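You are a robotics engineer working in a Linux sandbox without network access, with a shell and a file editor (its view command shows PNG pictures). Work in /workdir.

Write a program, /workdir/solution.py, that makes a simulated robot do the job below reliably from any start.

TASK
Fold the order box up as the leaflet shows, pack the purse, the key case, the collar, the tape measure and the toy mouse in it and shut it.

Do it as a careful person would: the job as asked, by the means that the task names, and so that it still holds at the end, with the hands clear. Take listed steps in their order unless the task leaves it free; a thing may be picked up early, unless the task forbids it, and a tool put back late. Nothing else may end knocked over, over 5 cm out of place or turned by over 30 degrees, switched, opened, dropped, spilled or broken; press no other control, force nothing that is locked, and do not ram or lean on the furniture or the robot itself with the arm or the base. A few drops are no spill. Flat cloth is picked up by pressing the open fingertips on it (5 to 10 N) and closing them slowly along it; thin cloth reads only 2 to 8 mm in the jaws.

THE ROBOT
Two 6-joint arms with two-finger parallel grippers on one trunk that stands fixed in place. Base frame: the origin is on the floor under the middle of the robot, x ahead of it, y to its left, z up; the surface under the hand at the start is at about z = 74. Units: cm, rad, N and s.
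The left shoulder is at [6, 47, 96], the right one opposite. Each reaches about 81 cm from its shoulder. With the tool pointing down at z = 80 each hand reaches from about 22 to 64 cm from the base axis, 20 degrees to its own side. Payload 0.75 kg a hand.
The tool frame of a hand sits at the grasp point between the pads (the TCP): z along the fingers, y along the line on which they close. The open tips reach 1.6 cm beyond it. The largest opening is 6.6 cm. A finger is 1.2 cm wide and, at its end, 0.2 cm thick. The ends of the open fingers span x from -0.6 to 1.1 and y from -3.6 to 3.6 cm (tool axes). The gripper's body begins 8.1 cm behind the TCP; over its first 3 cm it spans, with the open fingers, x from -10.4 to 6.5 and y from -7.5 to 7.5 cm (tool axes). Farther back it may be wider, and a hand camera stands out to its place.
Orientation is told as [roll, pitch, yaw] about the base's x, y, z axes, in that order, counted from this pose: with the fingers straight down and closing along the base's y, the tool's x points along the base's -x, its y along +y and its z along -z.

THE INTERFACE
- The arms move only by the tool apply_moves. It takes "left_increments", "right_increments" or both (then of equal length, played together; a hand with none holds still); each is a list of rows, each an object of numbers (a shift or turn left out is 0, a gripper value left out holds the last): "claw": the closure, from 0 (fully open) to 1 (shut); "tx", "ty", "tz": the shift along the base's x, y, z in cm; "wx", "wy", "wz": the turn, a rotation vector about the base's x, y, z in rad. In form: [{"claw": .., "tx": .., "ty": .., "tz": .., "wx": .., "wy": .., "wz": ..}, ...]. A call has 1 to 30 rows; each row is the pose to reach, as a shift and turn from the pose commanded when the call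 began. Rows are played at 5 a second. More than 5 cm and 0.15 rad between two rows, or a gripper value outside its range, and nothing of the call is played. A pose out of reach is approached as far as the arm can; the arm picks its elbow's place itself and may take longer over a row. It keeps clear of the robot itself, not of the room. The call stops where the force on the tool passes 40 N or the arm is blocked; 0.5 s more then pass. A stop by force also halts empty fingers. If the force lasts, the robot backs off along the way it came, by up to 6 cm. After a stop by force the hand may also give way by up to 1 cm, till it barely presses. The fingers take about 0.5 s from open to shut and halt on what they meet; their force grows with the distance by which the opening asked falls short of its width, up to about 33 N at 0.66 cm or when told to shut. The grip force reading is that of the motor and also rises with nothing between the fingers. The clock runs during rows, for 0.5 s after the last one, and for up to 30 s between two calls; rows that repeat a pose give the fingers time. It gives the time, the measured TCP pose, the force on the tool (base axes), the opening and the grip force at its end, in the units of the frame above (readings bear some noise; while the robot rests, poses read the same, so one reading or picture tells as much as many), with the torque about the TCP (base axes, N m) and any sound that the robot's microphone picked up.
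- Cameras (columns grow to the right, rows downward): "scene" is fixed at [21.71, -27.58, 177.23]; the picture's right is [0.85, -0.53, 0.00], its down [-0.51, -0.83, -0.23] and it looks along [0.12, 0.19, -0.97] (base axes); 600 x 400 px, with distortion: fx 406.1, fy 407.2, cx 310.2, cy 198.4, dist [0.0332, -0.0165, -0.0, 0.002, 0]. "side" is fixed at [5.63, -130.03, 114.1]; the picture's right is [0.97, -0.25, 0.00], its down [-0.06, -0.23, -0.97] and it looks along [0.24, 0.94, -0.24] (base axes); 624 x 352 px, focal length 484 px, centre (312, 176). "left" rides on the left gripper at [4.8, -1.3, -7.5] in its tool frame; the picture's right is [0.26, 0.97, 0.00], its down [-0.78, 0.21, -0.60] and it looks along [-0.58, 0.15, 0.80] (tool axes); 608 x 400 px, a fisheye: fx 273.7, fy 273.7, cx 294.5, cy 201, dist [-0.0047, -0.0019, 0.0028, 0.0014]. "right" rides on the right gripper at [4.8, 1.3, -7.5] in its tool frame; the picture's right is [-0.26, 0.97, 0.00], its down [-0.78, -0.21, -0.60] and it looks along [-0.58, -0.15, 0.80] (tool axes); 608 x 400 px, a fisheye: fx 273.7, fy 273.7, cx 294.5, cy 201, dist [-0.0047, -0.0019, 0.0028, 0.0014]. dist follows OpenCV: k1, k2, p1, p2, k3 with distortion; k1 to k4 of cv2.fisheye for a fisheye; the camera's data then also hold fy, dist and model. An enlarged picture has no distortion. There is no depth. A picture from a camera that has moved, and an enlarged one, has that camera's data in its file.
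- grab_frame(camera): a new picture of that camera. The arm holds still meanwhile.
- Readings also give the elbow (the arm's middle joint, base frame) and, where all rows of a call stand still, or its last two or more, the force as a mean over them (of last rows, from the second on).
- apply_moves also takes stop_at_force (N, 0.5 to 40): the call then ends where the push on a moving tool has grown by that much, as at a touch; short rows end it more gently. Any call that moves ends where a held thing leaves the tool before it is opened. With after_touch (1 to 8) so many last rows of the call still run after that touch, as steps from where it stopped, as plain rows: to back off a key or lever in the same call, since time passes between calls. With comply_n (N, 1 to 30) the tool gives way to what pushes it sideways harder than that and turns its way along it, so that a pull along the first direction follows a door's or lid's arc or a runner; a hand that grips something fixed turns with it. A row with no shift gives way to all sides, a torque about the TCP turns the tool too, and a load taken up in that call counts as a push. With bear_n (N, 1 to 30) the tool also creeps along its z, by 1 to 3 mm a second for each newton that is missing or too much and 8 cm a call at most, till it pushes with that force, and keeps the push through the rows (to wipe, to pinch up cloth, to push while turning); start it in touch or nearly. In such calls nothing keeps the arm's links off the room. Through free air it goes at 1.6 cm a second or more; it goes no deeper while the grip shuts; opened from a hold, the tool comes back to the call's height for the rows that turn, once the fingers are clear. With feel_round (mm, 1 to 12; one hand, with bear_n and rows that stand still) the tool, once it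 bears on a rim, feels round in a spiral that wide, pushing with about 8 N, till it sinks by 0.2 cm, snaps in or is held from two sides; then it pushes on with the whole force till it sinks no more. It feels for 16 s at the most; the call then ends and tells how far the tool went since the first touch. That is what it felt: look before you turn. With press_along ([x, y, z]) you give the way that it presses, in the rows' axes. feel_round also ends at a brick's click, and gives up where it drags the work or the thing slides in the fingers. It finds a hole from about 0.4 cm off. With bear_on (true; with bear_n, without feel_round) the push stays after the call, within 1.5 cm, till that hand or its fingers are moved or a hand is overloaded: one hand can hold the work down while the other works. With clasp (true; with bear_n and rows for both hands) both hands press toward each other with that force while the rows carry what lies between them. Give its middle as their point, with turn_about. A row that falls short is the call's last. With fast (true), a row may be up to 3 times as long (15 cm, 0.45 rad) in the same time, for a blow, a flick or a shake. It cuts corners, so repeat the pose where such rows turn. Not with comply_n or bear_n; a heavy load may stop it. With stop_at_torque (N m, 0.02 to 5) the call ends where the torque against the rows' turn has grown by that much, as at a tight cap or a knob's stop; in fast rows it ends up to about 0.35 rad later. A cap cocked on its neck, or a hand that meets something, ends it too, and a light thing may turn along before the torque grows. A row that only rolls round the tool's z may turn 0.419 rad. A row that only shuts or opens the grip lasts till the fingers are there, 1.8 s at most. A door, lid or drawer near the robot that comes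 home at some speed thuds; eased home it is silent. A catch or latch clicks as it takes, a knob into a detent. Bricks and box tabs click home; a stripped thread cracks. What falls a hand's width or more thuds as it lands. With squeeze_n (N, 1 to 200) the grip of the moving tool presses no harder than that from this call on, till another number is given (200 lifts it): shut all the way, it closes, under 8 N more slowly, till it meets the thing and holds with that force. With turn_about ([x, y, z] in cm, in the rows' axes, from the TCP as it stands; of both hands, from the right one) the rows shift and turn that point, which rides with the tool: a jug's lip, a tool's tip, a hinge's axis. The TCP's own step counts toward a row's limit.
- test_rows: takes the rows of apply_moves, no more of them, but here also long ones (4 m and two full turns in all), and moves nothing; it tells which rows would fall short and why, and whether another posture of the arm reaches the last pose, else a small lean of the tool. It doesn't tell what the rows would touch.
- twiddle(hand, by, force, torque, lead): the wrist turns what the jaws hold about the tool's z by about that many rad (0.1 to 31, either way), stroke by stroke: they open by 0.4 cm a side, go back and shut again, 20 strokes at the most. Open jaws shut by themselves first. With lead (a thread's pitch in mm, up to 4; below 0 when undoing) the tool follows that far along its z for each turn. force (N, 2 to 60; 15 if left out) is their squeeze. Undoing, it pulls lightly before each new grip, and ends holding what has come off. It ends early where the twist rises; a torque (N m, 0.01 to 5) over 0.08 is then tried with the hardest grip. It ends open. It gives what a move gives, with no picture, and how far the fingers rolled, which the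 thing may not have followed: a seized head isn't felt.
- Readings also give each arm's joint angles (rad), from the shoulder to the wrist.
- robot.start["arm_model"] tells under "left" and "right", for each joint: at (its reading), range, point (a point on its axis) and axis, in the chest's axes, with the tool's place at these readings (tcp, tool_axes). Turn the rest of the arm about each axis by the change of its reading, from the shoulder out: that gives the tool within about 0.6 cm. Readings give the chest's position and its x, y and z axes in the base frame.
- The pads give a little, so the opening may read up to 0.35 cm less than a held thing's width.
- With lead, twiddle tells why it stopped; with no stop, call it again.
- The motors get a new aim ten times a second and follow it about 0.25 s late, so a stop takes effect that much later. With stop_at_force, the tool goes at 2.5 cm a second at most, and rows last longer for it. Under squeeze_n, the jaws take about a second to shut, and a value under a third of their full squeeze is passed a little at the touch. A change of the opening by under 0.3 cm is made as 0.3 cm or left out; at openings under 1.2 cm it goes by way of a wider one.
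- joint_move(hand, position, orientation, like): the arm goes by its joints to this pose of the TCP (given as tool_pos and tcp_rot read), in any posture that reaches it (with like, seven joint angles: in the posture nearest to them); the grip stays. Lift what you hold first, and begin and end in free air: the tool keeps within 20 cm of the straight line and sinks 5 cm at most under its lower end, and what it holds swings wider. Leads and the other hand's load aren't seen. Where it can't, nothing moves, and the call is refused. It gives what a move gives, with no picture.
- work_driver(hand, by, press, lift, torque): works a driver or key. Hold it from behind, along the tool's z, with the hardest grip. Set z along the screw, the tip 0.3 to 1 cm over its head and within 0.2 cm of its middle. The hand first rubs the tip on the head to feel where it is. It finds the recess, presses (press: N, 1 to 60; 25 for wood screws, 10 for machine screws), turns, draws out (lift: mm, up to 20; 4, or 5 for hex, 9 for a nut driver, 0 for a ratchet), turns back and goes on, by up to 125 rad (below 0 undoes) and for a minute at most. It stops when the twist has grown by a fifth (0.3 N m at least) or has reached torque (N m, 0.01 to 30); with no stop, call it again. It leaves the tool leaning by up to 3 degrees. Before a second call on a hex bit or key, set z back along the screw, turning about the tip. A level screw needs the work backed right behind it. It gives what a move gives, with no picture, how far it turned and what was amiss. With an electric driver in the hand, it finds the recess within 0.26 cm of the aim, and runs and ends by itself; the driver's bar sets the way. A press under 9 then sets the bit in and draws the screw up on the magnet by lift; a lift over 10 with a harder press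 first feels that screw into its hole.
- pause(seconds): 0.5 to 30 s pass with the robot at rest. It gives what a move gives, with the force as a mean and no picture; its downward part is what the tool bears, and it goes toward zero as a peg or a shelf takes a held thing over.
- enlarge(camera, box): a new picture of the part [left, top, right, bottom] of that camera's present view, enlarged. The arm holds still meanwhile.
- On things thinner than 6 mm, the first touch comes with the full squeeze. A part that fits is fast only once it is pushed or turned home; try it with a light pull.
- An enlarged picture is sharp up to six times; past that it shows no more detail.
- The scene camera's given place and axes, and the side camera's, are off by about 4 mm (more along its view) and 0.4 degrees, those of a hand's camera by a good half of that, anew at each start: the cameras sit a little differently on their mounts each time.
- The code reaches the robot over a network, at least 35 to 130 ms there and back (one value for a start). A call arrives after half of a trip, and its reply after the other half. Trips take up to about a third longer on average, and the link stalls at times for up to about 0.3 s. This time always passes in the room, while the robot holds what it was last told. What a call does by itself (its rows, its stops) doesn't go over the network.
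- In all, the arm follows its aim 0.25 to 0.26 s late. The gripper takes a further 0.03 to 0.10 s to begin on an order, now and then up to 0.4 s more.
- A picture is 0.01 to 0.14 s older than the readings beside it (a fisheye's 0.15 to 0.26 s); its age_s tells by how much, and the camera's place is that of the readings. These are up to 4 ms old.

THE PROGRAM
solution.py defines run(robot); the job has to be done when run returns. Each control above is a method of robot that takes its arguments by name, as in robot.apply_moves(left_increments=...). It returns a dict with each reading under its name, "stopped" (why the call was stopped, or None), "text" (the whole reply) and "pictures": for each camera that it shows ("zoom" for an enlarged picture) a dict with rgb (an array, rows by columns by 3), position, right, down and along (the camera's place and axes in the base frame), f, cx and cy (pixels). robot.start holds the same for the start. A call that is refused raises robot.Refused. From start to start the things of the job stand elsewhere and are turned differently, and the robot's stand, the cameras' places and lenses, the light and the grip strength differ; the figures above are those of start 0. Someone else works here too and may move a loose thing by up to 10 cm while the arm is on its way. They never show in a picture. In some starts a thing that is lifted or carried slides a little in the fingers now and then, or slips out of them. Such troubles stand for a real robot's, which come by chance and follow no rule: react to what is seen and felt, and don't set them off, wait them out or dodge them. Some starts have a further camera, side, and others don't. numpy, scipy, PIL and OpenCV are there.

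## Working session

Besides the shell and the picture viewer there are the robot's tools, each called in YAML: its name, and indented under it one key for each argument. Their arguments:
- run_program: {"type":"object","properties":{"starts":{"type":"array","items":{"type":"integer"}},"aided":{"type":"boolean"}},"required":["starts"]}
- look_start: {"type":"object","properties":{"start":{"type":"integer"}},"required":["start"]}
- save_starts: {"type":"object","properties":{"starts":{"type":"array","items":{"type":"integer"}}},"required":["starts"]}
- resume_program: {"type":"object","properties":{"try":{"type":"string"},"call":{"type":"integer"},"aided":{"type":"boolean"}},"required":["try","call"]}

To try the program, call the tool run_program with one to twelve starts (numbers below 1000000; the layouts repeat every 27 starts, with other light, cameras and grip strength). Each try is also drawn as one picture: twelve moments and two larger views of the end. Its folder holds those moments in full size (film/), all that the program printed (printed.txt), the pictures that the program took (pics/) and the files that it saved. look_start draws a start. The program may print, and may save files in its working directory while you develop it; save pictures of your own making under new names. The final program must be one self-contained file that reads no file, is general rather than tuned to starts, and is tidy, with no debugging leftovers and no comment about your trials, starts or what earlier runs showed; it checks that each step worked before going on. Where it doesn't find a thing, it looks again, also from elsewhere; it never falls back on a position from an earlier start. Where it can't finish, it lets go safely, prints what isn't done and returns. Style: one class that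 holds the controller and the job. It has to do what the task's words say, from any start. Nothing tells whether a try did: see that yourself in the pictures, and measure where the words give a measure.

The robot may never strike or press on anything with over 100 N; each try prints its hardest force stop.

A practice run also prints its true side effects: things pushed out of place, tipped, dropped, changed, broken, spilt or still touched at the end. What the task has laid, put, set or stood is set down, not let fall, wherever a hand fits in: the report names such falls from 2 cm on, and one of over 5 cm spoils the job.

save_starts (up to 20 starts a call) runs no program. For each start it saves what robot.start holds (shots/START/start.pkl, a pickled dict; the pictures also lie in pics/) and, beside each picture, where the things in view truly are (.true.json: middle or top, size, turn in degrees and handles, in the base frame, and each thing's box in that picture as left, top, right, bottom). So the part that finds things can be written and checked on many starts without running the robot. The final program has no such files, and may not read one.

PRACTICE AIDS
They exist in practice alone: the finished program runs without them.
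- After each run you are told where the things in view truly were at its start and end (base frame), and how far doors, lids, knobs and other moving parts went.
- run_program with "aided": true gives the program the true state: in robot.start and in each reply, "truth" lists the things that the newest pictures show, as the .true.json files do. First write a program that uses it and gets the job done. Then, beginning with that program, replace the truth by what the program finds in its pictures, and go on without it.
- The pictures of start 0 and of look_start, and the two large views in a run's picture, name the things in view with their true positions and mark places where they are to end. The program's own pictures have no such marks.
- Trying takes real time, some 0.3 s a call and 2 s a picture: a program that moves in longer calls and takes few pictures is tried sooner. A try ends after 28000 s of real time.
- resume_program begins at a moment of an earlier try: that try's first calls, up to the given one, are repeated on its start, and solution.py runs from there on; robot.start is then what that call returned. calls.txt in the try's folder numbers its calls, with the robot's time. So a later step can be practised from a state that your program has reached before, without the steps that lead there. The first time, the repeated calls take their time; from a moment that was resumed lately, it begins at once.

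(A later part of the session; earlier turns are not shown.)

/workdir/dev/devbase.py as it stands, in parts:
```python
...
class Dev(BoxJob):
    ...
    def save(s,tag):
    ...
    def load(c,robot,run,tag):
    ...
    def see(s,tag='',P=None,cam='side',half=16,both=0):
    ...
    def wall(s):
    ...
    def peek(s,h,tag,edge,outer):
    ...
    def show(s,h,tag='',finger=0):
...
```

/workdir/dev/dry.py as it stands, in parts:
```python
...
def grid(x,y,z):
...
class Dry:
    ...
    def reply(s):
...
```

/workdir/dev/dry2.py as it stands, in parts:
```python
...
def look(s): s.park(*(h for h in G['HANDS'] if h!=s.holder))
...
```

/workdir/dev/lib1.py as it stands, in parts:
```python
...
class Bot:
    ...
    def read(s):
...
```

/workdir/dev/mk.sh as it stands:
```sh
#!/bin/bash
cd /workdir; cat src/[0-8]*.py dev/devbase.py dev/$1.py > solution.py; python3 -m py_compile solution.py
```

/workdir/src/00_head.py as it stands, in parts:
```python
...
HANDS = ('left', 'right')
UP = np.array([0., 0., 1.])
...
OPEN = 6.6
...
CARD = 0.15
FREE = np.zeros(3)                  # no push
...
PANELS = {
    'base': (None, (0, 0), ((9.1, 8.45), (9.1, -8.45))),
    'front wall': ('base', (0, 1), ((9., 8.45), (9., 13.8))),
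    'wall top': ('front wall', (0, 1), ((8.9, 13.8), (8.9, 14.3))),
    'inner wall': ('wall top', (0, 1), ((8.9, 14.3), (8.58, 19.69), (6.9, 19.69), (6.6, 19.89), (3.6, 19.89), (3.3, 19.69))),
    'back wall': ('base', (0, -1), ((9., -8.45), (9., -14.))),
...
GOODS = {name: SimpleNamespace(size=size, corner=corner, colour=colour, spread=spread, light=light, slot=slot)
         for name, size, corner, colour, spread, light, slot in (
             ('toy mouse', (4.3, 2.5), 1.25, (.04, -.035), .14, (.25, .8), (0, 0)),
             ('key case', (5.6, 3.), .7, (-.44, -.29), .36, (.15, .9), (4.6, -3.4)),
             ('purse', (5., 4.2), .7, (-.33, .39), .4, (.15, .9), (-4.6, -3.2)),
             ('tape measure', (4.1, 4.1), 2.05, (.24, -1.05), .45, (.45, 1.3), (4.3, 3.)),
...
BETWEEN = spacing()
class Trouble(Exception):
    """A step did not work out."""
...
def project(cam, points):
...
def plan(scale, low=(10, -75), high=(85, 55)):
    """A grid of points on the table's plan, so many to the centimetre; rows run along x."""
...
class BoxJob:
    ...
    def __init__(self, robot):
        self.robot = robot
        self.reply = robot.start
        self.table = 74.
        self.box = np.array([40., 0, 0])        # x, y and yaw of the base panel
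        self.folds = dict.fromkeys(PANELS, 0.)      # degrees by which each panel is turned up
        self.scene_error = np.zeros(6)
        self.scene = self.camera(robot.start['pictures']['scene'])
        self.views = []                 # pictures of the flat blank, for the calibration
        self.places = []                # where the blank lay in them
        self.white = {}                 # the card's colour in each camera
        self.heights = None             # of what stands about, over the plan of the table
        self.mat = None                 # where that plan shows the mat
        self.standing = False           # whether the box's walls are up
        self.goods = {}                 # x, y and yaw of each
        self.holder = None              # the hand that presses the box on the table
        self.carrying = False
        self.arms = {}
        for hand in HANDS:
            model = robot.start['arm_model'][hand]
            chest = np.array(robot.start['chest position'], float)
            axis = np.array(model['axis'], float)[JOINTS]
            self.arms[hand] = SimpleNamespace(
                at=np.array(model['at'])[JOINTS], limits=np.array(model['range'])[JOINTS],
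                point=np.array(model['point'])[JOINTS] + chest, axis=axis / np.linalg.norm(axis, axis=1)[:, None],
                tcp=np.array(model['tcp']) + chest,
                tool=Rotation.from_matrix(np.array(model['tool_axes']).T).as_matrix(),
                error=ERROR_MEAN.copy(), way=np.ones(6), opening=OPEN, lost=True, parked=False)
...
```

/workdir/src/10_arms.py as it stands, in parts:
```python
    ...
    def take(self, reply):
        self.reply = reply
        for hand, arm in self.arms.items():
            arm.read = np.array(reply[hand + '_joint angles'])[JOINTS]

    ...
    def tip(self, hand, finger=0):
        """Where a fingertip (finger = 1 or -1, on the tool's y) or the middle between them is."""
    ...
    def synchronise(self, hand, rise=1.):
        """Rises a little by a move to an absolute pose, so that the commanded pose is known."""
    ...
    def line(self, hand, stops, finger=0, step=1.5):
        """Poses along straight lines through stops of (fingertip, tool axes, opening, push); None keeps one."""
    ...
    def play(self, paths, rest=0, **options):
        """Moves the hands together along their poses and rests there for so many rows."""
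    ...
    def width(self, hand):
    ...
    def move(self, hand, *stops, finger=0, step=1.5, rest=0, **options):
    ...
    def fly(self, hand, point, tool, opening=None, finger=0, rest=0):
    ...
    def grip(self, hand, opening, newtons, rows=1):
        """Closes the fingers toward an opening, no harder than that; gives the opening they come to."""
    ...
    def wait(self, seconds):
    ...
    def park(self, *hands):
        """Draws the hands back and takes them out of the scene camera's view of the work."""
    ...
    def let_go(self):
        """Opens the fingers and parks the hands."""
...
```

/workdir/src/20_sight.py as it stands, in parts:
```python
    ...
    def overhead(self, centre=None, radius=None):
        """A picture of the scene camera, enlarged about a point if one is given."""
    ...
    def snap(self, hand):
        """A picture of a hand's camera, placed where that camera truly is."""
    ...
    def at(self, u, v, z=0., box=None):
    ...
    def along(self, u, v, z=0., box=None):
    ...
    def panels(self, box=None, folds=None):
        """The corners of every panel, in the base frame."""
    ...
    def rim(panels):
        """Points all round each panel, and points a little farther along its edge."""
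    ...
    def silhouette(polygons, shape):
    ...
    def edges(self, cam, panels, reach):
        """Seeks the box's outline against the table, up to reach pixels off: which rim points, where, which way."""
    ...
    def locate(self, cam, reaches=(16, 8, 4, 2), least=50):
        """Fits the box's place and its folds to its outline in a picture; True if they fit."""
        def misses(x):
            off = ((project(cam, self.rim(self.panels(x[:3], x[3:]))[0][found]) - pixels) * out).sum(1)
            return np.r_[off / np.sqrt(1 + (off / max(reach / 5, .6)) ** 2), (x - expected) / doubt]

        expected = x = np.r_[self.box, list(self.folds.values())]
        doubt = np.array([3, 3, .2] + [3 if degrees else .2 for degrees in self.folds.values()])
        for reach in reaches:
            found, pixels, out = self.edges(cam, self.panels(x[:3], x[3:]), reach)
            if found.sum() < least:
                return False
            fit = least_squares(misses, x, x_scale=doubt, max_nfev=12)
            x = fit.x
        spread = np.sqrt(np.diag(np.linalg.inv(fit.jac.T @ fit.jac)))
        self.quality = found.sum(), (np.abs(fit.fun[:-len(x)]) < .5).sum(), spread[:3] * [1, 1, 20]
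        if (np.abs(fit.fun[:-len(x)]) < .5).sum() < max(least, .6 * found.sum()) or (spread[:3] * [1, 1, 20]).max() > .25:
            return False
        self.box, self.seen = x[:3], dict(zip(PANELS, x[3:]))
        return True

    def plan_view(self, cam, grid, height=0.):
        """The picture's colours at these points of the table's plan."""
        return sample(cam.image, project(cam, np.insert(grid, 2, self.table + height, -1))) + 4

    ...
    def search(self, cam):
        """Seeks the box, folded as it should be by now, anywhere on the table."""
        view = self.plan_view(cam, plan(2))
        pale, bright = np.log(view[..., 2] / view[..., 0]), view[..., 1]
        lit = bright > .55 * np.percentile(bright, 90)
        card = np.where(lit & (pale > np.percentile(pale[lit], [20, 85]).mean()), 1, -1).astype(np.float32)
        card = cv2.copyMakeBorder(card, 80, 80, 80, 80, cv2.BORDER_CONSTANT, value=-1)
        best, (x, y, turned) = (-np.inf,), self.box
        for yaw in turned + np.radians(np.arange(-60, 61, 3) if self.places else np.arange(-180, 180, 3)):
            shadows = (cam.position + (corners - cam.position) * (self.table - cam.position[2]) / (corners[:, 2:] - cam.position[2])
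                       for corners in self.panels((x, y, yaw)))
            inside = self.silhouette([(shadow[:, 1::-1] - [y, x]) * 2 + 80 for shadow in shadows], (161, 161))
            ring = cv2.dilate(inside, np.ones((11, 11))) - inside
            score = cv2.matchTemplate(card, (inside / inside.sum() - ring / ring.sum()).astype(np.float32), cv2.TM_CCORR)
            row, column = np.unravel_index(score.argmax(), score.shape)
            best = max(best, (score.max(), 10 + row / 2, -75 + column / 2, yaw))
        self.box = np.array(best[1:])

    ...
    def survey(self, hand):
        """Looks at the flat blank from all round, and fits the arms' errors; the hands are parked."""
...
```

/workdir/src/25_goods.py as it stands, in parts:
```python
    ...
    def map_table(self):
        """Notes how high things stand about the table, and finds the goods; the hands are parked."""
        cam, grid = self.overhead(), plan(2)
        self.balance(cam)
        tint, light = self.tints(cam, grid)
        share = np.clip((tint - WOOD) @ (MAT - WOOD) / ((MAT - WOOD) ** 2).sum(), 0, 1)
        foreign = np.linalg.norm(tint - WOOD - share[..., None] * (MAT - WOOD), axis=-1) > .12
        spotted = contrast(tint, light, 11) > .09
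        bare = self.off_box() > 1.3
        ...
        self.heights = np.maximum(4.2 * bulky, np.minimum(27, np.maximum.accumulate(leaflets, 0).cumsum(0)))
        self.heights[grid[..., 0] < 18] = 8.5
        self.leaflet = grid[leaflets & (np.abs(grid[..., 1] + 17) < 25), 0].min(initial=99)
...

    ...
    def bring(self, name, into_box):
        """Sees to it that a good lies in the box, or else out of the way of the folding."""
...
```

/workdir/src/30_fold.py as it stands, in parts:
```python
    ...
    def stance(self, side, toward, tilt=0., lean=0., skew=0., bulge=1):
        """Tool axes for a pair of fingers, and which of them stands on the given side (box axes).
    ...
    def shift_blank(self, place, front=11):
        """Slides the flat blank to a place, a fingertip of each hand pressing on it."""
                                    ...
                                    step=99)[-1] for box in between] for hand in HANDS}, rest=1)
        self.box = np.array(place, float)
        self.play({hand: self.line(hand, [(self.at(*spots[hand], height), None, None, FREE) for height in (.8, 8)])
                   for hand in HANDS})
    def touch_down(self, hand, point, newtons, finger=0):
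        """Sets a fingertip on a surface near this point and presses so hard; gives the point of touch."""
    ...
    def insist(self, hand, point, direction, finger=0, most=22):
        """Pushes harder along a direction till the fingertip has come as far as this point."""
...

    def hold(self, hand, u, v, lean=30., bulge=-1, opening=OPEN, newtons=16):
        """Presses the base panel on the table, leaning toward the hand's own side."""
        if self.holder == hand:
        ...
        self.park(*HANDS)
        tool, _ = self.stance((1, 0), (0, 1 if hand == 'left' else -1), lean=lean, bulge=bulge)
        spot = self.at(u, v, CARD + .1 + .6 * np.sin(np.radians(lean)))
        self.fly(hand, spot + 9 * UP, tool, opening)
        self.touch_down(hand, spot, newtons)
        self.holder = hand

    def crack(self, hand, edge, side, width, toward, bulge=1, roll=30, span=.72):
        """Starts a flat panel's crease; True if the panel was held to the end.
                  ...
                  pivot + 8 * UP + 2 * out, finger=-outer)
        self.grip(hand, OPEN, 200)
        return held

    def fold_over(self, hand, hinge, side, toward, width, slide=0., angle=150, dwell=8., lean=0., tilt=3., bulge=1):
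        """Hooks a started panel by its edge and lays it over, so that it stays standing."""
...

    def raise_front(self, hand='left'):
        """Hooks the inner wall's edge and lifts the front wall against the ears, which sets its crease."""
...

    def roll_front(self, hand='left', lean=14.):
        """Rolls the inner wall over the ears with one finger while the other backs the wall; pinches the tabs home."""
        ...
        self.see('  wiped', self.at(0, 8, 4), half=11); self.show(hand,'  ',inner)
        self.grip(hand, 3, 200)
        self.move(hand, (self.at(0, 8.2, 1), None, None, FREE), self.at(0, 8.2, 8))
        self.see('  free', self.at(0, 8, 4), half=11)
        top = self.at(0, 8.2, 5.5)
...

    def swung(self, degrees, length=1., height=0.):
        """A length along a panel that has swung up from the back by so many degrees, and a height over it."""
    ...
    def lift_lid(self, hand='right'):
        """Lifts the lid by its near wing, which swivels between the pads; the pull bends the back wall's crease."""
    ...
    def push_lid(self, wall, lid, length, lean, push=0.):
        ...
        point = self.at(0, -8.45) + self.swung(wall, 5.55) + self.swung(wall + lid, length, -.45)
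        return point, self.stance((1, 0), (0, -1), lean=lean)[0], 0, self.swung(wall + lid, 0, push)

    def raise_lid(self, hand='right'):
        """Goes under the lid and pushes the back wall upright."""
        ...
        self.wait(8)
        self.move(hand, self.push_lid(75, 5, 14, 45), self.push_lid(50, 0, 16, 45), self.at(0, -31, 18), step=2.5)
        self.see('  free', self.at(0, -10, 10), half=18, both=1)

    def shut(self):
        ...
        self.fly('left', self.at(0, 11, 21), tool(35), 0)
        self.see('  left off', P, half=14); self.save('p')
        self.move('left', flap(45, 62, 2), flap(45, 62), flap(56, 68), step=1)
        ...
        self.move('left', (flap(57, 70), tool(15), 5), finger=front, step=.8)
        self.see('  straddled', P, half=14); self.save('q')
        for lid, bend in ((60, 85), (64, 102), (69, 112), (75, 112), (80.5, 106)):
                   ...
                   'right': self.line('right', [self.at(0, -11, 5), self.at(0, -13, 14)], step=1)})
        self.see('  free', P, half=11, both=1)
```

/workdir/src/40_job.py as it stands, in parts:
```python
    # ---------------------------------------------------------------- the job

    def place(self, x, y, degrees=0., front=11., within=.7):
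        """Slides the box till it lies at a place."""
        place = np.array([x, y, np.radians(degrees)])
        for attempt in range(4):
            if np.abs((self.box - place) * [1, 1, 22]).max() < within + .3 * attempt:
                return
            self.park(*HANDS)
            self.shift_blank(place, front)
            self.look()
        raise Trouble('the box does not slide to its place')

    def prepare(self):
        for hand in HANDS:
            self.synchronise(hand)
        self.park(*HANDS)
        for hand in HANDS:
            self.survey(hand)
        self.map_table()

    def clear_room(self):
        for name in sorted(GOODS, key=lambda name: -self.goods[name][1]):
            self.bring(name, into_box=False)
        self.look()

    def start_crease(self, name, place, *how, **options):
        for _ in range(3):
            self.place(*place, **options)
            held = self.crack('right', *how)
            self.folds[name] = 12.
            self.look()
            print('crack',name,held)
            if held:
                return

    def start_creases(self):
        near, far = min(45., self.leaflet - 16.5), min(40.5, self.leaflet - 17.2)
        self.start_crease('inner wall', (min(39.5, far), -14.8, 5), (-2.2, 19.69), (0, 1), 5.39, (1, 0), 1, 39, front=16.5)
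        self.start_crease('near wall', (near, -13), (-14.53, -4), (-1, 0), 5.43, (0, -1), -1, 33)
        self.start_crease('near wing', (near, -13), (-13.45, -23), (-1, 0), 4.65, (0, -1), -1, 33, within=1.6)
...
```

```bash
cd /workdir; cat > dev/x8.py <<'E'
def again(robot,run,tag='clear_room',**folds):
    j=Dev.load(robot,run,tag); j.take(robot.start); j.verbose=1
    for h,a in j.arms.items(): a.opening=j.width(h); a.parked=False; j.synchronise(h)
    j.folds.update({k.replace('_',' '):v for k,v in folds.items()}); j.park(*HANDS); j.search(j.overhead()); j.look(); return j
def run(robot):
    if robot.start['time']>500:
        j=again(robot,'074_start24',inner_wall=11,near_wall=13,near_wing=31,far_wall=25)
        j.crack('right',(13.45, -23), (1, 0), 4.65, (0, -1), -1, 30); j.look()
    else:
        j=again(robot,'074_start16',inner_wall=11,near_wall=13,near_wing=14,far_wall=12,far_wing=11)
        j.crack('right',(0, -34.7), (0, -1), 4.6, (1, 0), 1, 30); j.look()
E
dev/mk.sh x8
```

```text
(no output)
```

resume_program:
  try: "074_start24"
  call: 312
  aided: true

```text
start 24: the program ran to its end; ended at 641 s after 29 calls; force stops 0; side effects: none; picture: runs/079_start24/film.png
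truly, at the start (base frame, cm): order box middle [36.3, -14.3, 74.1], turned 177.0 degrees; purse middle [33.1, 18.6, 74.9], turned 84.0 degrees; order box inside top [36.3, -14.4, 74.2], turned 177.0 degrees; key case middle [51.0, 19.0, 74.9], turned 154.0 degrees; collar middle [35.1, 11.1, 74.8], turned -84.0 degrees; tape measure middle [42.2, 13.0, 74.8], turned 0.0 degrees; toy mouse middle [51.5, 12.5, 74.9], turned -175.0 degrees; brass s type middle [44.8, 25.0, 75.1], turned -90.0 degrees; order box front wall middle [36.9, -3.2, 74.1], turned to -0.0 degrees (shut 90.0, open 0.0); brass e type middle [36.8, 25.0, 75.1], turned -90.0 degrees; order box wall top middle [37.0, -0.2, 74.1], turned to -0.0 degrees (shut 90.0, open 0.0); order box right side middle [24.5, -13.8, 74.1], turned to 0.0 degrees (shut 90.0, open 0.0); type holder middle [42.8, 44.5, 76.0], turned -90.0 degrees; order box right front ear middle [25.1, -2.6, 74.1], turned to -0.0 degrees (shut 90.0, open 0.0); order box inner wall middle [37.1, 2.7, 74.1], turned to -0.0 degrees (shut 90.0, open 0.0); type leaflet middle [66.7, 44.0, 87.3], turned -90.0 degrees
truly, at the end (base frame, cm): order box middle [38.1, -13.5, 74.1], turned 173.0 degrees; purse middle [33.1, 18.6, 74.9], turned 84.0 degrees; order box inside top [38.0, -13.6, 74.2], turned 173.0 degrees; key case middle [51.0, 19.0, 74.9], turned 154.0 degrees; collar middle [41.0, 19.4, 74.8], turned -89.0 degrees; tape measure middle [50.0, 30.7, 74.8], turned -10.0 degrees; toy mouse middle [35.5, 31.8, 74.9], turned -165.0 degrees; end stop middle [28.8, 48.2, 74.7], turned -90.0 degrees; thumb nut middle [28.8, 39.0, 74.8], turned -90.0 degrees; oil bottle middle [22.3, -68.3, 77.9], turned -90.0 degrees; order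 box lid flap middle [34.2, -45.6, 74.1], turned to 0.4 degrees (shut 90.0, open 0.0); brass h type middle [28.8, 30.5, 75.1], turned -90.0 degrees; type holder middle [42.8, 44.5, 76.0], turned -90.0 degrees; order box right lid wing middle [24.9, -34.4, 75.2], turned to 31.0 degrees (shut 90.0, open 0.0); brass paw type middle [28.8, 25.0, 75.1], turned -90.0 degrees; order box lid middle [35.4, -35.3, 74.1], turned to 0.0 degrees (shut 90.0, open 0.0)
truly, parts that move: order box front wall turns from 90 (shut) to 0 (open) degrees: -0 at the start, -0.1 to 0.4 on the way, 0 at the end; order box wall top turns from 90 (shut) to 0 (open) degrees: -0 at the start, -0.1 to 11.8 on the way, 0.3 at the end; order box right side turns from 90 (shut) to 0 (open) degrees: 0 at the start, 0 to 34.2 on the way, 12.9 at the end; order box right front ear turns from 90 (shut) to 0 (open) degrees: -0 at the start, -0.1 to -0 on the way, -0.1 at the end; order box inner wall turns from 90 (shut) to 0 (open) degrees: -0 at the start, -0 to 30.5 on the way, 10.5 at the end; order box lid flap turns from 90 (shut) to 0 (open) degrees: 0 at the start, 0 to 0.4 on the way, 0.4 at the end; order box right lid wing turns from 90 (shut) to 0 (open) degrees: 0 at the start, 0 to 61.8 on the way, 31 at the end; order box lid turns from 90 (shut) to 0 (open) degrees: 0 at the start, -0.2 to 0.2 on the way, 0 at the end
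look 80 t600 [ 39.41 -13.05  -2.15] err [ 1.16 -0.37] 0.9 q326/326 IW-0?/12 FW0?/26 NW0?/14 NWg31/32
  level 0.9 [-0.  -0.   0.   0.4 -0.2 -0.5]
  first  [2.5] O 12.08 0.07 I 6.81 0.05 w 5.22 g 6.5 F 15
  back   [1.3] O 12.31 -0.17 I 6.59 0.01 w 5.76 g 0.8 F 23
  bite   [1.4] O 12.08 -0.14 I 7.09 0.02 w 4.99 g 12.1 F 22
  rolled [2.7] O 10.88 2.21 I 6.45 -0.09 w 4.28 g 0.0 F 8
look 104 t641 [ 38.16 -12.99  -6.03] err [ 1.12 -0.31] 1.0 q286/286 FW24?/26 FWg3?/0
```

resume_program:
  try: "074_start16"
  call: 206
  aided: true

```text
start 16: the program ran to its end; ended at 466 s after 26 calls; force stops 0; side effects: none; picture: runs/080_start16/film.png
truly, at the start (base frame, cm): order box middle [35.0, 6.0, 74.1], turned 176.0 degrees; purse middle [32.0, 28.5, 75.1], turned -114.0 degrees; order box inside top [34.9, 5.9, 74.2], turned 176.0 degrees; key case middle [53.2, 26.3, 74.9], turned -47.0 degrees; collar middle [23.5, 28.0, 74.8], turned -140.0 degrees; tape measure middle [46.1, 23.9, 75.0], turned 107.0 degrees; toy mouse middle [65.9, 20.5, 74.9], turned -165.0 degrees; order box back wall middle [34.1, -5.2, 74.1], turned to -0.0 degrees (shut 90.0, open 0.0); order box left back ear middle [45.9, -5.9, 74.1], turned to 0.0 degrees (shut 90.0, open 0.0); order box right back ear middle [22.4, -4.2, 74.1], turned to 0.0 degrees (shut 90.0, open 0.0); order box left side middle [46.7, 5.1, 74.1], turned to 0.0 degrees (shut 90.0, open 0.0); order box lid middle [33.4, -15.9, 74.1], turned to 0.0 degrees (shut 90.0, open 0.0); order box right side middle [23.2, 6.8, 74.1], turned to -0.0 degrees (shut 90.0, open 0.0); order box left lid wing middle [44.2, -17.1, 74.1], turned to 0.0 degrees (shut 90.0, open 0.0); order box front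 wall middle [35.8, 17.1, 74.1], turned to -0.0 degrees (shut 90.0, open 0.0); order box right lid wing middle [22.5, -15.5, 74.1], turned to 0.0 degrees (shut 90.0, open 0.0)
truly, at the end (base frame, cm): order box middle [40.6, -8.1, 74.1], turned -179.0 degrees; purse middle [58.2, 19.8, 74.9], turned -110.0 degrees; order box inside top [40.6, -8.2, 74.2], turned -179.0 degrees; key case middle [53.2, 26.3, 74.9], turned -47.0 degrees; collar middle [23.5, 28.0, 74.8], turned -140.0 degrees; tape measure middle [60.8, 28.1, 74.8], turned -42.0 degrees; toy mouse middle [65.9, 20.5, 74.9], turned -165.0 degrees; oil bottle middle [22.3, -58.3, 77.9], turned -90.0 degrees; thumb nut middle [28.8, 49.0, 74.8], turned -90.0 degrees; brass h type middle [28.8, 40.5, 75.1], turned -90.0 degrees; brass paw type middle [28.8, 35.0, 75.1], turned -90.0 degrees; dubbin tin middle [22.3, -65.5, 75.4], turned -90.0 degrees; end stop middle [28.8, 58.2, 74.7], turned -90.0 degrees; brass e type middle [36.8, 35.0, 75.1], turned -90.0 degrees; type holder middle [42.8, 54.5, 76.0], turned -90.0 degrees; order box lid flap middle [40.9, -40.4, 74.6], turned to 12.7 degrees (shut 90.0, open 0.0)
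truly, parts that move: order box back wall turns from 90 (shut) to 0 (open) degrees: -0 at the start, -0.2 to 0.2 on the way, -0.1 at the end; order box left back ear turns from 90 (shut) to 0 (open) degrees: 0 at the start, 0 to 0.1 on the way, 0.1 at the end; order box right back ear turns from 90 (shut) to 0 (open) degrees: 0 at the start, 0 to 0.1 on the way, 0.1 at the end; order box left side turns from 90 (shut) to 0 (open) degrees: 0 at the start, 0 to 33.1 on the way, 12 at the end; order box lid turns from 90 (shut) to 0 (open) degrees: 0 at the start, -0.2 to 0.1 on the way, 0.1 at the end; order box right side turns from 90 (shut) to 0 (open) degrees: -0 at the start, -0 to 34.7 on the way, 13.3 at the end; order box left lid wing turns from 90 (shut) to 0 (open) degrees: 0 at the start, 0 to 31.4 on the way, 11.4 at the end; order box front wall turns from 90 (shut) to 0 (open) degrees: -0 at the start, -0.2 to 0.3 on the way, -0 at the end
look 73 t430 [40.82 -8.48  0.06] err [0.88 0.25] 0.1 q345/345 IW0?/11 FW0?/12 FWg0?/11 NW-0?/13 NWg0?/14
  level 1.8 [ 0.4  0.3 -0.2]
  first  [2.5] O -34.74 0.27 I -29.48 0.29 w 5.26 g 8.3 F 23
  back   [1.5] O -35.13 0.01 I -29.43 0.20 w 5.66 g 0.1 F 26
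  bite   [1.4] O -34.99 0.09 I -29.76 0.26 w 5.23 g 11.8 F 24
  rolled [33.5] O -34.43 2.70 I -29.82 0.21 w 4.68 g 7.2 F 23
look 94 t466 [40.87 -7.85  0.74] err [0.82 0.28] -0.3 q309/312 F13/0 FWg11?/11 NWg14?/14
```

```bash
cd /workdir; tail -26 runs/079_start24/calls.txt | awk '{printf "%s %s %s | ", $1,$2,$4}'; echo; cat dev/dry2.py; cat dev/dry.py | head -60
```

```text
316 600.4 grab_frame | 317 600.6 enlarge | 318 604.4 apply_moves | 319 605.8 apply_moves | 320 607.1 apply_moves | 321 608.5 apply_moves | 322 609.6 apply_moves | 323 610.4 apply_moves | 324 611.1 apply_moves | 325 611.9 apply_moves | 326 612.6 apply_moves | 327 613.4 apply_moves | 328 619.0 apply_moves | 329 619.9 apply_moves | 330 620.0 enlarge | 331 621.6 apply_moves | 332 622.5 apply_moves | 333 622.6 enlarge | 334 628.6 apply_moves | 335 628.7 enlarge | 336 633.5 apply_moves | 337 633.5 enlarge | 338 636.1 apply_moves | 339 636.9 apply_moves | 340 640.9 apply_moves | 341 640.9 enlarge | 
#!/usr/bin/env python3
# dry run of all stages on the given layouts
import sys,glob,json
src=open('/workdir/dev/dry.py').read().replace("r=Dry(); G['run'](r); print('dry end t=',r.t)","")
exec(src)
import io,contextlib
Dev.see=lambda *a,**k:None
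def look(s): s.park(*(h for h in G['HANDS'] if h!=s.holder))
Dev.look=look
first,last=sys.argv[1:3]
for a in sys.argv[3:]:
    n,foot=map(float,a.split(',')); T={}
    for f in glob.glob(f'/workdir/shots/{int(n)}/pics/*.true.json'): T.update({t['name']:t for t in json.load(open(f))['things']})
    r=Dry(); j=Dev.load(r,'073_start11','b'); j.leaflet=foot; j.box=np.r_[T['order box']['centre'][:2],np.radians(T['order box']['yaw']%360-180)]
    if first in('turn_ears','lock_front'): j.box=np.array([min(40.5,foot-17.2),-8.2,0])
    if first in('raise_back','close'): j.box=np.array([38.7,4.5,0])
    j.pack=lambda:None
    if last=='shift': j.crack=lambda *a:1/0
    o=io.StringIO()
    with contextlib.redirect_stdout(o):
        try: G['stages'](j,first,'start_creases' if last=='shift' else last)
        except ZeroDivisionError: pass
    print(a,'t',round(r.t),*[l for l in o.getvalue().split('\n') if '!!' in l or 'FAIL' in l or l.startswith('==') and last!='shift'],sep='\n' if last!='shift' else ' ')
#!/usr/bin/env python3
# dry run of solution.py: kinematics only. usage: dry.py RUN TAG  (state), checks reach, row limits and clearances
import sys,pickle,runpy,numpy as np
sys.dont_write_bytecode=True
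G=runpy.run_path('/workdir/solution.py'); G=G['run'].__globals__
Dev,turn,rotvec,HOME,JOINTS,Rotation=(G[k] for k in ('Dev','turn','rotvec','HOME','JOINTS','Rotation'))
def grid(x,y,z):
    g=np.stack(np.meshgrid(*[np.linspace(a,b,max(2,int((b-a)/1.5)+1)) for a,b in (x,y,z)],indexing='ij'),-1)
    m=np.zeros(g.shape[:3],bool); m[[0,-1]]=1; m[:,[0,-1]]=1; m[:,:,[0,-1]]=1; return g[m]
BODY=np.r_[grid((-2.5,2.5),(-7.5,7.5),(-11,-8.1)),grid((-10.4,-5),(-3,3),(-15,-9.5)),grid((2.5,6.5),(-3,3),(-11,-8.1)),grid((-3,3),(-3,3),(-22,-11))]
def cloud(j,h,q,w):
    p=j.forward(j.arms[h],q); f=[]
    for z in np.arange(1.6,-8.2,-1.):
        d=min(1.6-z,6.5)*.36
        f+=[[x,s*y,z] for s in(1,-1) for x in(-.35-d,.25,.85+d) for y in(w/2,w/2+.2+d)]
    e,wr=p.points[2],p.points[4]; fa=np.array([wr+(e-wr)*t+d for t in np.linspace(0,1,10) for d in np.r_[np.eye(3),-np.eye(3)]*3])
    return p.tcp+np.array(f)@p.tool.T,np.r_[p.tcp+BODY@p.tool.T,fa]
from scipy.spatial import cKDTree
class Dry:
    Refused=RuntimeError
    def __init__(s): s.start={'time':0,'pictures':{}}; s.t=0; s.j=None; s.log=[]
    def bind(s,j):
        s.j=j; s.cmd={h:a.origin for h,a in j.arms.items()}; s.q={h:a.command.copy() for h,a in j.arms.items()}; s.w={h:a.opening for h,a in j.arms.items()}
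        s.way={h:a.way.copy() for h,a in j.arms.items()}; s.rd={h:a.read.copy() for h,a in j.arms.items()}; j.reply=s.reply()
    def reply(s):
        r={'time':s.t,'stopped':None,'text':''}
        for h,a in s.j.arms.items():
            q=np.zeros(7); q[JOINTS]=s.rd[h]; p=s.j.forward(a,s.rd[h])
            r.update({h+'_joint angles':q,h+'_tool_pos':p.tcp,h+'_tcp_rot':Rotation.from_matrix(p.tool@HOME).as_euler('xyz'),h+'_ft_force':np.zeros(3),h+'_torque':np.zeros(3),h+'_grip_width':s.w[h],h+'_grip_force':5.})
        return r
    def apply_moves(s,**kw):
        j=s.j; rows={h:kw[h+'_increments'] for h in j.arms if h+'_increments' in kw}; n=len(next(iter(rows.values()))); last=dict(s.cmd); worst=[99,99,99,99]
        for i in range(n):
            for h in rows:
                r=rows[h][i]; a=j.arms[h]; g=lambda *k:np.array([r.get(x,0) for x in k]); p=s.cmd[h][0]+g('tx','ty','tz'); R=turn(g('wx','wy','wz'))@s.cmd[h][1]
                if np.linalg.norm(p-last[h][0])>5 or np.linalg.norm(rotvec(R@last[h][1].T))>.15: print('  !! ROW TOO LONG',h,i,np.linalg.norm(p-last[h][0]),np.linalg.norm(rotvec(R@last[h][1].T)))
                last[h]=p,R; q=j.inverse(a,p,R,s.q[h])
                if q is None: print('  !! command out of reach',h,p); continue
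                s.q[h]=q; wt=j.forward(a,q).weight; s.rd[h]=np.clip(s.rd[h],q+j.lag(np.ones(6),wt),q+j.lag(-np.ones(6),wt))
                if 'claw' in r: s.w[h]=6.6*(1-r['claw'])
                worst[3]=min(worst[3],q[2])
            C={h:cloud(j,h,s.rd[h]+j.deviation(a.error,0,j.forward(a,s.rd[h]).weight),s.w[h]) for h,a in j.arms.items()}
            worst[0]=min(worst[0],cKDTree(np.vstack(C['left'])).query(np.vstack(C['right']))[0].min())
            for h in rows:
                B=C[h][1]; worst[1]=min(worst[1],B[:,2].min()-74); A=np.vstack(C[h]); worst[2]=min(worst[2],np.maximum(A[:,0]-17.5,A[:,2]-82).min())
        s.cmd=last; s.t+=n*.2+.6
        if worst[0]<3 or worst[1]<2 or worst[2]<1.5 or worst[3]<.5: print(f'  !! t={s.t:.0f} hands {worst[0]:.1f} table {worst[1]:.1f} platform {worst[2]:.1f} elbow {worst[3]:.2f}',list(rows))
        return s.reply()
    def pause(s,seconds): s.t+=seconds; return s.reply()
    def joint_move(s,hand,position,orientation):
        s.cmd[hand]=np.array(position),Rotation.from_euler('xyz',orientation).as_matrix()@HOME; s.rd[hand]=s.q[hand]=s.j.inverse(s.j.arms[hand],*s.cmd[hand],s.q[hand]); return s.reply()
load=Dev.load.__func__
def dload(c,robot,run,tag):
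    j=load(c,robot,run,tag); robot.bind(j); return j
Dev.load=classmethod(dload); Dev.dry=True
Dev.see=lambda s,tag='',*a,**k:print('see',tag,f't={s.reply["time"]:.0f}')
Dev.show=lambda *a,**k:None; Dev.save=lambda s,t:None; Dev.refit=lambda s,*a,**k:True
r=Dry(); G['run'](r); print('dry end t=',r.t)
```

```bash
cd /workdir; cp -r src dev/src_074; python3 - <<'E'
def sub(p,*pairs):
    s=open(p).read()
    for a,b in pairs:
        assert s.count(a)==1,(p,a,s.count(a)); s=s.replace(a,b)
    open(p,'w').write(s)
sub('src/00_head.py',
 ("        self.carrying = False\n","        self.carrying = False\n        self.clicks = 0                 # heard so far\n        self.leaflet = 99.              # x of the foot of the leaflet behind the work\n"),
 ("        self.reply = robot.start\n",""))
sub('src/10_arms.py',
 ("        self.reply = reply\n","        self.reply = reply\n        self.clicks += sum(line.count('click') for line in reply['text'].splitlines() if line.startswith('heard'))\n"))
sub('src/20_sight.py',
 ("    def plan_view(",'''    def judge(self, cam, names, settings):
        """Takes that setting of these panels' folds which fits a picture best, by outline and brown cut edges."""
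        rgb = (cam.image + 4) / self.white[cam.hand]
        pale, lit = np.log(rgb[..., 2] / rgb[..., 0]), rgb.max(-1) > .25
        card = np.where(lit, np.clip((pale + .22) / .1, -1, 1), -.1)
        lines = cv2.dilate(cv2.morphologyEx(pale, cv2.MORPH_BLACKHAT, np.ones((7, 7))), np.ones((3, 3)))
        lines = np.clip(lines / .12, 0, 1) * ndimage.binary_erosion(lit, iterations=3)
        own = np.repeat([name in names for name in PANELS], BETWEEN[2])
        scores = []
        for setting in settings:
            pixels = project(cam, self.rim(self.panels(folds={**self.folds, **dict(zip(names, setting))}.values()))[0])
            mask = self.silhouette(np.split(pixels, np.cumsum(BETWEEN[2])[:-1]), card.shape)
            scores.append((card * mask).sum() + 30 * ndimage.map_coordinates(lines, pixels[own].T[::-1], order=1).sum())
        self.folds.update(zip(names, settings[np.argmax(scores)]))

    def plan_view('''),
 ("            row, column = np.unravel_index(score.argmax(), score.shape)\n",
  "            if self.places:\n                score -= np.linalg.norm(plan(2) - [x, y], axis=-1) > 16\n            row, column = np.unravel_index(score.argmax(), score.shape)\n"),
 ("        self.box, self.seen = x[:3], dict(zip(PANELS, x[3:]))\n","        self.box, self.seen = x[:3], dict(zip(PANELS, x[3:]))\n"))
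sub('src/25_goods.py',("self.heights[grid[..., 0] < 18] = 8.5","self.heights[grid[..., 0] < 18] = 12"))
s=open('src/30_fold.py').read()
sub('src/30_fold.py',
 ("        self.fly(hand, spot + 9 * UP, tool, opening)\n","        self.fly(hand, spot + 8.5 * tool[:, 2] / tool[2, 2], tool, opening)\n"),
 (s[s.index("    def crack("):s.index("    def fold_over(")],'''    def crack(self, edge, side, width, toward, bulge, roll, span, hand='right'):
        """Starts a flat panel's crease and gives a picture of it.

        One fingertip pins the card behind the crease, the other bites on the cut edge, and the hand rolls
        over the first.  A short first stroke leaves the edge a little off the table for a better bite.
        """
        def tool(tilt):
            return self.stance(side, toward, tilt, 0, 0, bulge)[0]

        def roll_to(*tilts, rest=0):
            self.move(hand, *((pivot, tool(tilt), None, press) for tilt in tilts), finger=-outer, step=9, rest=rest)

        def bite(opening, newtons, tilt):
            if self.merge:
                self.move(hand, (pivot, tool(tilt), opening, press), finger=-outer, step=9, rest=6, squeeze_n=newtons)
                arm.opening = self.width(hand)
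            else:
                self.grip(hand, opening, newtons)
            log.append(self.width(hand))

        def twist():
            return np.cross(out, UP) @ self.reply[hand + '_torque']

        arm, out, outer = self.arms[hand], self.along(*side), self.stance(side, toward, 0, 0, 0, bulge)[1]
        spot, press, level = self.at(*edge, .1) + .4 * out, -22 * UP - 2 * out, 3.4
        self.fly(hand, spot + 6 * UP - out, tool(level), min(OPEN, width + span), outer)
        self.touch_down(hand, spot, 7, outer)
        self.move(hand, (spot - .7 * out, None, None, -7 * UP - 4 * out), finger=outer, step=.3)
        spot = np.r_[self.tip(hand, outer)[:2], spot[2]]
        level = 2.4
        self.move(hand, (spot, None, None, press), (spot, tool(level)), finger=outer)
        first = twist()
        while level > -.5 and twist() > max(first - .4, -.35):      # till the inner fingertip takes the load
            level -= .3
            self.move(hand, (spot, tool(level)), finger=outer)
        log=[level,self.width(hand)]; t0=self.reply['time']
        self.grip(hand, width - .1, 8); log.append(self.width(hand))
        pivot = np.r_[self.tip(hand, -outer)[:2], self.table + .25]
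        roll_to(level - .8, level - 1.6)
        self.peek(hand,'first',edge,outer)
        self.move(hand, (pivot, None, min(OPEN, arm.opening + .45)), finger=-outer, rest=3)
        roll_to(level - .7, level + .2)
        self.peek(hand,'back',edge,outer)
        bite(width - .3, 13, level + .2)
        self.peek(hand,'bite',edge,outer)
        roll_to(*(level - np.array([1, 2.5, 4, 6])), *np.arange(-7, -roll - 1, -3), rest=8)
        print('  crack',self.merge,np.round(log+[self.width(hand)],2),'g',self.reply[hand + '_grip_force'],'F',np.linalg.norm(self.reply[hand+'_ft_force']).round(),'dt',round(self.reply['time']-t0))
        pivot = self.tip(hand, -outer)
        self.move(hand, (pivot, None, min(OPEN, arm.opening + .5), FREE), (pivot + .8 * UP, None, OPEN),
                  pivot + 7 * UP - 6 * out, finger=-outer)
        self.grip(hand, OPEN, 200)
        return self.snap(hand)

'''),
 (s[s.index("    def fold_over("):s.index("    def raise_front(")],'''    def fold_over(self, name, hinge, side, toward, width, angle, dwell, lean, tilt=3., slide=0., hand='right'):
        """Hooks a started panel by its edge and lays it over, so that it stays standing; gives a picture of it."""
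        def ray(degrees):
            return out * np.cos(np.radians(degrees)) + UP * np.sin(np.radians(degrees))

        tool, finger = self.stance(side, toward, tilt, lean)
        hinge, out, over = self.at(*hinge, .1 + .6 * np.sin(np.radians(lean))), self.along(*side), self.along(*toward)
        now, reach = self.folds[name], width - 1.2
        below = hinge + width * ray(now) - min(1.5, width * ray(now)[2] - .1) * UP
        self.fly(hand, np.r_[(below + 1.2 * out)[:2], hinge[2] + 8], tool, OPEN, finger)
        self.move(hand, below + 1.2 * out + 1.4 * UP, finger=finger, step=3)
        self.move(hand, below + 1.2 * out, below + .2 * out, below - .6 * out + .4 * UP,
                  *(hinge + width * ray(degrees) - .8 * out - 1.2 * UP for degrees in (30, 45, 60) if degrees > now + 12),
                  *[(hinge + reach * ray(80) + slide * over, None, 2.5)] * int(now < 60),
                  *((hinge + reach * ray(degrees) + slide * over, None, 2.5) for degrees in np.linspace(100, angle, 3)),
                  finger=finger, step=.9)
        self.insist(hand, hinge + reach * ray(angle) + slide * over, ray(angle + 90), finger)
        d=self.tip(hand,finger)-hinge; print('  tip angle',round(np.degrees(np.arctan2(d[2],d@out))),'r',round(np.hypot(d[2],d@out),1),'push',np.linalg.norm(self.arms[hand].push).round())
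        self.see('  over', hinge, half=9)
        self.wait(dwell)
        self.move(hand, *((hinge + radius * ray(degrees) + slide * over, None, None, FREE)
                          for radius, degrees in ((reach, angle - 25), (reach, .62 * angle), (width + 1.5, .6 * angle))),
                  (hinge + 12 * UP + slide * over, None, OPEN), finger=finger, step=1.2, rest=2)
        return self.snap(hand)

    def fold_ear(self, name, hand, lean):
        """Sweeps an ear round with the outer fingertip, low down, then squeezes it toward its wall; gives a picture."""
        def spot(beyond, inside):
            return self.at((9.1 - inside) * su, (8.25 + beyond) * sv, 1.7)

        def arc(radius, degrees):
            return spot(radius * np.cos(np.radians(degrees)), radius * np.sin(np.radians(degrees)))

        su, sv, now = 1 if 'far' in name else -1, 1 if 'front' in name else -1, round(self.folds[name])
        tilted, outer = self.stance((su, 0), (0, sv), 4, lean)
        tool = self.stance((su, 0), (0, sv), 0, lean)[0]
        self.fly(hand, arc(5.2, now - 30) + 7 * UP, tilted, OPEN, outer)
        self.move(hand, arc(5.2, now - 30), finger=outer)
        self.move(hand, *(arc(4.5, degrees) for degrees in np.linspace(now, 100, 6)),
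                  (spot(-.6, 2.5), tool, 2.), spot(1.1, 2.5), finger=outer, step=.9)
        self.move(hand, (spot(1.1, -1.8), None, 6.3), (spot(-1.5, -1.5), None, 5.8), (spot(-2.5, -.3), None, 3.8),
                  (spot(-3.4, 0), None, 2.2), finger=outer, step=.9)
        self.see('  squeezed', spot(0, 0), half=9)
        self.wait(3)
        self.move(hand, (spot(-2.5, -.2), None, 3.8), (spot(-1.5, -.4), None, 4.8), (spot(1.5, -1), None, 5.4),
                  spot(2.5, -1), spot(4, -1) + 6 * UP, (spot(5, -.5) + 10 * UP, None, OPEN), finger=outer, step=1.2, rest=2)
        return self.snap(hand)

'''))
s=open('src/30_fold.py').read()
sub('src/30_fold.py',(s[s.index("    def roll_front("):s.index("    def swung(")],'''    def astride(self, v, z, tilt, opening, newtons=0.):
        """A stop for the inner one of two fingers on either side of the front wall."""
        return self.at(0, v, z), self.stance((0, 1), (-1, 0), tilt, 14, 0, -1)[0], opening, -newtons * UP

    def roll_front(self, hand='left'):
        """Rolls the inner wall over the ears with one finger while the other backs the wall."""
        stop, inner = self.astride, -self.stance((0, 1), (-1, 0), 0, 0, 0, -1)[1]
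        self.fly(hand, *stop(17.5, 8, 12, 5.4)[:3], inner)
        self.move(hand, self.at(0, 14, 8), self.at(0, 10.5, 9.2), stop(6.4, 9.7, 12, 5.6), stop(4.9, 8.7, 12, 5.6),
                  stop(4, 7.2, 11, 5.6), finger=inner, step=.9)
        self.move(hand, stop(3.8, 5.6, 10, 5.2), stop(4.2, 4.2, 6, 4.5), stop(5, 2.6, 3, 3.7, 4), stop(6, 1.5, 0, 2.6, 4),
                  stop(6.2, .5, 0, 2.4, 8), finger=inner, step=.5, rest=1)
        self.see('  low', self.at(0, 8, 4), half=11); self.show(hand,'  ',inner)
        # The tabs have to ride over the base, so the finger pushes at the very foot and lifts a little.
        self.move(hand, stop(6.2, .5, 0, 2.4), stop(7, .65, 0, 1.55), stop(7.9, .9, 0, .6), finger=inner, step=.3, rest=2)

    def straddle_front(self, hand='left'):
        """Comes down over the rolled front wall with a finger on either side."""
        stop, inner = self.astride, -self.stance((0, 1), (-1, 0), 0, 0, 0, -1)[1]
        self.fly(hand, *stop(5.5, 9, 0, 4.8)[:3], inner)
        self.move(hand, stop(5.5, 1.8, 0, 4.8), stop(7.9, 1.6, 0, .6), finger=inner, step=.9, rest=2)

    def seat_front(self, hand='left'):
        """Pinches the wall, wipes the tabs down into their slots with a light grip and presses them home."""
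        self.grip(hand, 0, 200)
        self.see('  pinched', self.at(0, 8, 4), half=11); self.show(hand)
        self.grip(hand, 0, 6)
        self.move(hand, (self.tip(hand) - .4 * UP, None, None, -18 * UP), step=.2, rest=3)
        self.see('  wiped', self.at(0, 8, 4), half=11); self.show(hand)
        self.grip(hand, 3, 200)
        self.move(hand, (self.at(0, 8.2, 1), None, None, FREE), self.at(0, 8.2, 8))
        top, tool = self.at(0, 8.2, 5.5), self.stance((1, 0), (0, 1), lean=5)[0]
        self.fly(hand, top + 2.5 * UP, tool, 0)
        self.touch_down(hand, top, 20)
        self.see('  seated', self.at(0, 8, 4), half=11)
        self.move(hand, (top + UP, None, None, FREE), (top + 7 * UP, None, OPEN), rest=2)
        return self.snap(hand)

'''))
open('src/40_job.py','w').write('''    # ---------------------------------------------------------------- the job

    def attempt(self, action, names, expected, settings):
        """Does an action that gives a picture; then finds the box afresh, and how these panels stand."""
        try:
            cam = action()
        except Trouble as trouble:
            print('  TROUBLE',trouble)
            self.let_go()
            cam = self.overhead(self.at(0, -7), 30)
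        self.folds.update(zip(names, expected))
        self.look()
        self.judge(cam, names, settings)
        return self.folds[names[0]]

    def bend(self, name, action, expected, least, angles):
        """Repeats an action till the panel stands at so many degrees at least."""
        for _ in range(5):
            if self.attempt(action, [name], [expected], [[angle] for angle in angles]) >= least:
                return
        raise Trouble(f'the {name} does not fold')

    def place(self, x, y, degrees=0., front=11., within=.7):
        """Slides the box till it lies at a place."""
        place = np.array([x, y, np.radians(degrees)])
        for attempt in range(5):
            if np.abs((self.box - place) * [1, 1, 22]).max() < within + .2 * attempt:
                return
            self.park(*HANDS)
            self.shift_blank(place + (place - self.box) * [0, 0, .35], front)       # it turns less than the fingers
            self.box = place
            self.look()
        raise Trouble('the box does not slide to its place')

    def prepare(self):
        for hand in HANDS:
            self.synchronise(hand)
        self.park(*HANDS)
        for hand in HANDS:
            self.survey(hand)
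        self.map_table()

    def clear_room(self):
        for name in sorted(GOODS, key=lambda name: -self.goods[name][1]):
            self.bring(name, into_box=False)
        self.look()

    def start_crease(self, name, place, *how, **options):
        def action():
            self.place(*place, **options)
            return self.crack(*how)

        self.bend(name, action, 12, 6, range(0, 31))

    def start_creases(self):
        near, far = min(45., self.leaflet - 16.5), min(40.5, self.leaflet - 17.2)
        self.start_crease('inner wall', (38, -14.8, 5), (-2.2, 19.69), (0, 1), 5.39, (1, 0), 1, 39, .72, front=16.5)
        self.start_crease('near wall', (near, -13), (-14.53, -4), (-1, 0), 5.43, (0, -1), -1, 33, .8)
        self.start_crease('near wing', (near, -13), (-13.45, -23), (-1, 0), 4.65, (0, -1), -1, 31, 1.1, within=1.6)
        self.start_crease('far wall', (far, -13), (14.53, -5), (1, 0), 5.43, (0, -1), -1, 31, .8)
        self.start_crease('far wing', (far, -13), (13.45, -23), (1, 0), 4.65, (0, -1), -1, 30, 1.1, within=1.6)
        self.start_crease('flap', (far, -8.2), (0, -34.7), (0, -1), 4.6, (1, 0), 1, 30, 1.1)

    def stand(self, name, hold, expected, least, *how, **options):
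        def action():
            self.hold('left', *hold)
            return self.fold_over(name, *how, **options)

        self.bend(name, action, expected, least, range(0, 120))

    def raise_sides(self):
        self.place(min(40.5, self.leaflet - 17.2), -8.2)
        self.stand('near wall', (5, 28, 4, 18), 89, 80, (-9.1, -2), (-1, 0), (0, -1), 5.43, 150, 18, lean=6, tilt=8, slide=4)
        self.stand('far wall', (5, 28, 4, 18), 90, 80, (9.1, -3), (1, 0), (0, -1), 5.43, 145, 18, lean=16, slide=2)

    def turn_ear(self, name, hand, lean):
        def action():
            self.hold(*(('left', 5, 28, 4, 18) if hand == 'right' else ('right', -3.6, 35, 0, 18)))
            return self.fold_ear(name, hand, lean)

        self.folds[name] = -28
        self.bend(name, action, 88, 70, range(-60, 120, 2))

    def turn_ears(self):
        self.turn_ear('far back ear', 'right', 18)
        self.turn_ear('near back ear', 'right', 18)
        self.turn_ear('near front ear', 'left', 20)
        self.turn_ear('far front ear', 'left', 30)

    def lock_front(self):
        def action():
            self.hold('right', -3.6, 35, 0, 18)
            if self.folds['front wall'] < 30:
                self.raise_front()
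            self.roll_front() if self.folds['front wall'] < 80 else self.straddle_front()
            return self.seat_front()

        locked, self.clicks = (90, 88, 92), 0
        for _ in range(5):
            standing = self.attempt(action, ('front wall', 'wall top', 'inner wall'), locked,
                                    [(0, 0, 11), (48, 0, 13), (50, 52, 61), locked]) > 80
            print('  clicks',self.clicks)
            if standing and self.clicks >= 2:
                self.standing = True
                return
        raise Trouble('the front wall does not lock')

    def ready_lid(self):
        self.place(38.7, 4.5, front=1.5)
        hold = (-16.5, 31, 5, 22)
        self.stand('near wing', hold, 95, 86, (-8.8, -24), (-1, 0), (0, -1), 4.65, 161, 5, lean=16)
        self.stand('far wing', hold, 97, 86, (8.8, -24), (1, 0), (0, -1), 4.65, 160, 5, lean=16)
        self.stand('flap', hold, 65, 45, (2, -30.1), (0, -1), (1, 0), 4.6, 118, 3, lean=5, tilt=20)

    def raise_back(self):
        def lift():
            self.hold('left', -1, 28, 4.5, 18)
            return self.lift_lid()

        def push():
            self.hold('left', -1, 28, 4.5, 18)
            return self.raise_lid()

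        self.bend('back wall', lift, 18, 10, range(0, 60))
        self.bend('back wall', push, 34, 24, range(0, 70))

    def pack(self):
        self.park(*HANDS)
        self.look()
        for name in GOODS:
            self.bring(name, into_box=True)
        self.look()

    def close(self):
        shut = (90, 90, 90)
        for _ in range(3):
            self.attempt(self.shut, ('back wall', 'lid', 'flap'), shut,
                         [shut, *((wall, lid, 68) for wall in range(30, 91, 6) for lid in range(0, 79, 6))])
            if self.folds['lid'] == 90:
                return
            self.look()
        raise Trouble('the lid does not shut')
''')
sub('src/30_fold.py',
 ("    def hold(self, hand, u, v, lean=30., bulge=-1, opening=OPEN, newtons=16):\n","    def hold(self, hand, v, lean, opening, newtons):\n"),
 ("lean=lean, bulge=bulge)\n        spot = self.at(u, v, CARD","lean=lean)\n        spot = self.at(0, v, CARD"),
 ("        self.box = np.array(place, float)\n        self.play({hand: self.line(hand, [(self.at(*spots[hand], height), None","        self.play({hand: self.line(hand, [(self.at(*spots[hand], height, place), None"),
 ("        self.grip(hand, 3, 200)\n        self.see('  free', self.at(0, -18, 6), half=18, both=1)\n","        self.grip(hand, OPEN, 200)\n        return self.snap(hand)\n"),
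 ("self.at(0, -31, 18), step=2.5)\n        self.see('  free', self.at(0, -10, 10), half=18, both=1)\n","(self.at(0, -31, 18), None, OPEN), step=2.5, rest=2)\n        return self.snap(hand)\n"),
 ("        self.see('  free', P, half=11, both=1)\n","        self.holder = None\n        self.park('right')\n        self.fly('left', self.at(0, 17, 12), self.stance((1, 0), (0, 1), lean=25, bulge=-1)[0], OPEN, rest=2)\n        return self.snap('left')\n"),
 (" self.save('p')",""),(" self.save('q')",""))
E
grep -n "def shut" -A12 src/30_fold.py | head -20; python3 -c "
import pickle; s=pickle.load(open('/workdir/shots/0/start.pkl','rb')); print(s.keys()); print(repr(s.get('text'))[:200])"
```

```text
261:    def shut(self):
262-        """The right hand swings the lid over and backs the box; the left one tucks the flap in and presses the lid home."""
263-        def flap(lid, bend, off=.15):
264-            corner = self.at(0, -8.45, 5.55) + self.swung(90 + lid, 16.1)
265-            return corner + self.swung(90 + lid + bend, 2.3, -off)
266-
267-        def tool(tilt):
268-            return self.stance((0, 1), (-1, 0), tilt, 5, 0, -1)[0]
269-
270-        P = self.at(0, 0, 6)
271-        top, front = self.at(0, 8.2, 5.6), self.stance((0, 1), (-1, 0), 0, 0, 0, -1)[1]
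272-        self.fly('left', top + 4 * UP, self.stance((1, 0), (0, 1), lean=40)[0], 0)
273-        self.touch_down('left', top + self.along(0, -.1, .3), 12)
dict_keys(['stopped', 'text', 'time', 'left_tool_pos', 'left_tcp_rot', 'left_ft_force', 'left_torque', 'left_grip_width', 'left_grip_force', 'left_joint angles', 'left_elbow', 'right_tool_pos', 'right_tcp_rot', 'right_ft_force', 'right_torque', 'right_grip_width', 'right_grip_force', 'right_joint angles', 'right_elbow', 'chest position', 'chest axes', 'pictures', 'arm_model'])
'time: 0.0\nleft_tool_pos: [39.84, 24.65, 97.48]\nleft_tcp_rot: [0.005, 0.009, 0.0]\nleft_ft_force: [0.1, -0.5, -0.6]\nleft_torque: [0.04, 0.01, 0.0]\nleft_grip_width: 6.6\nleft_grip_force: 0.1\nleft_
```

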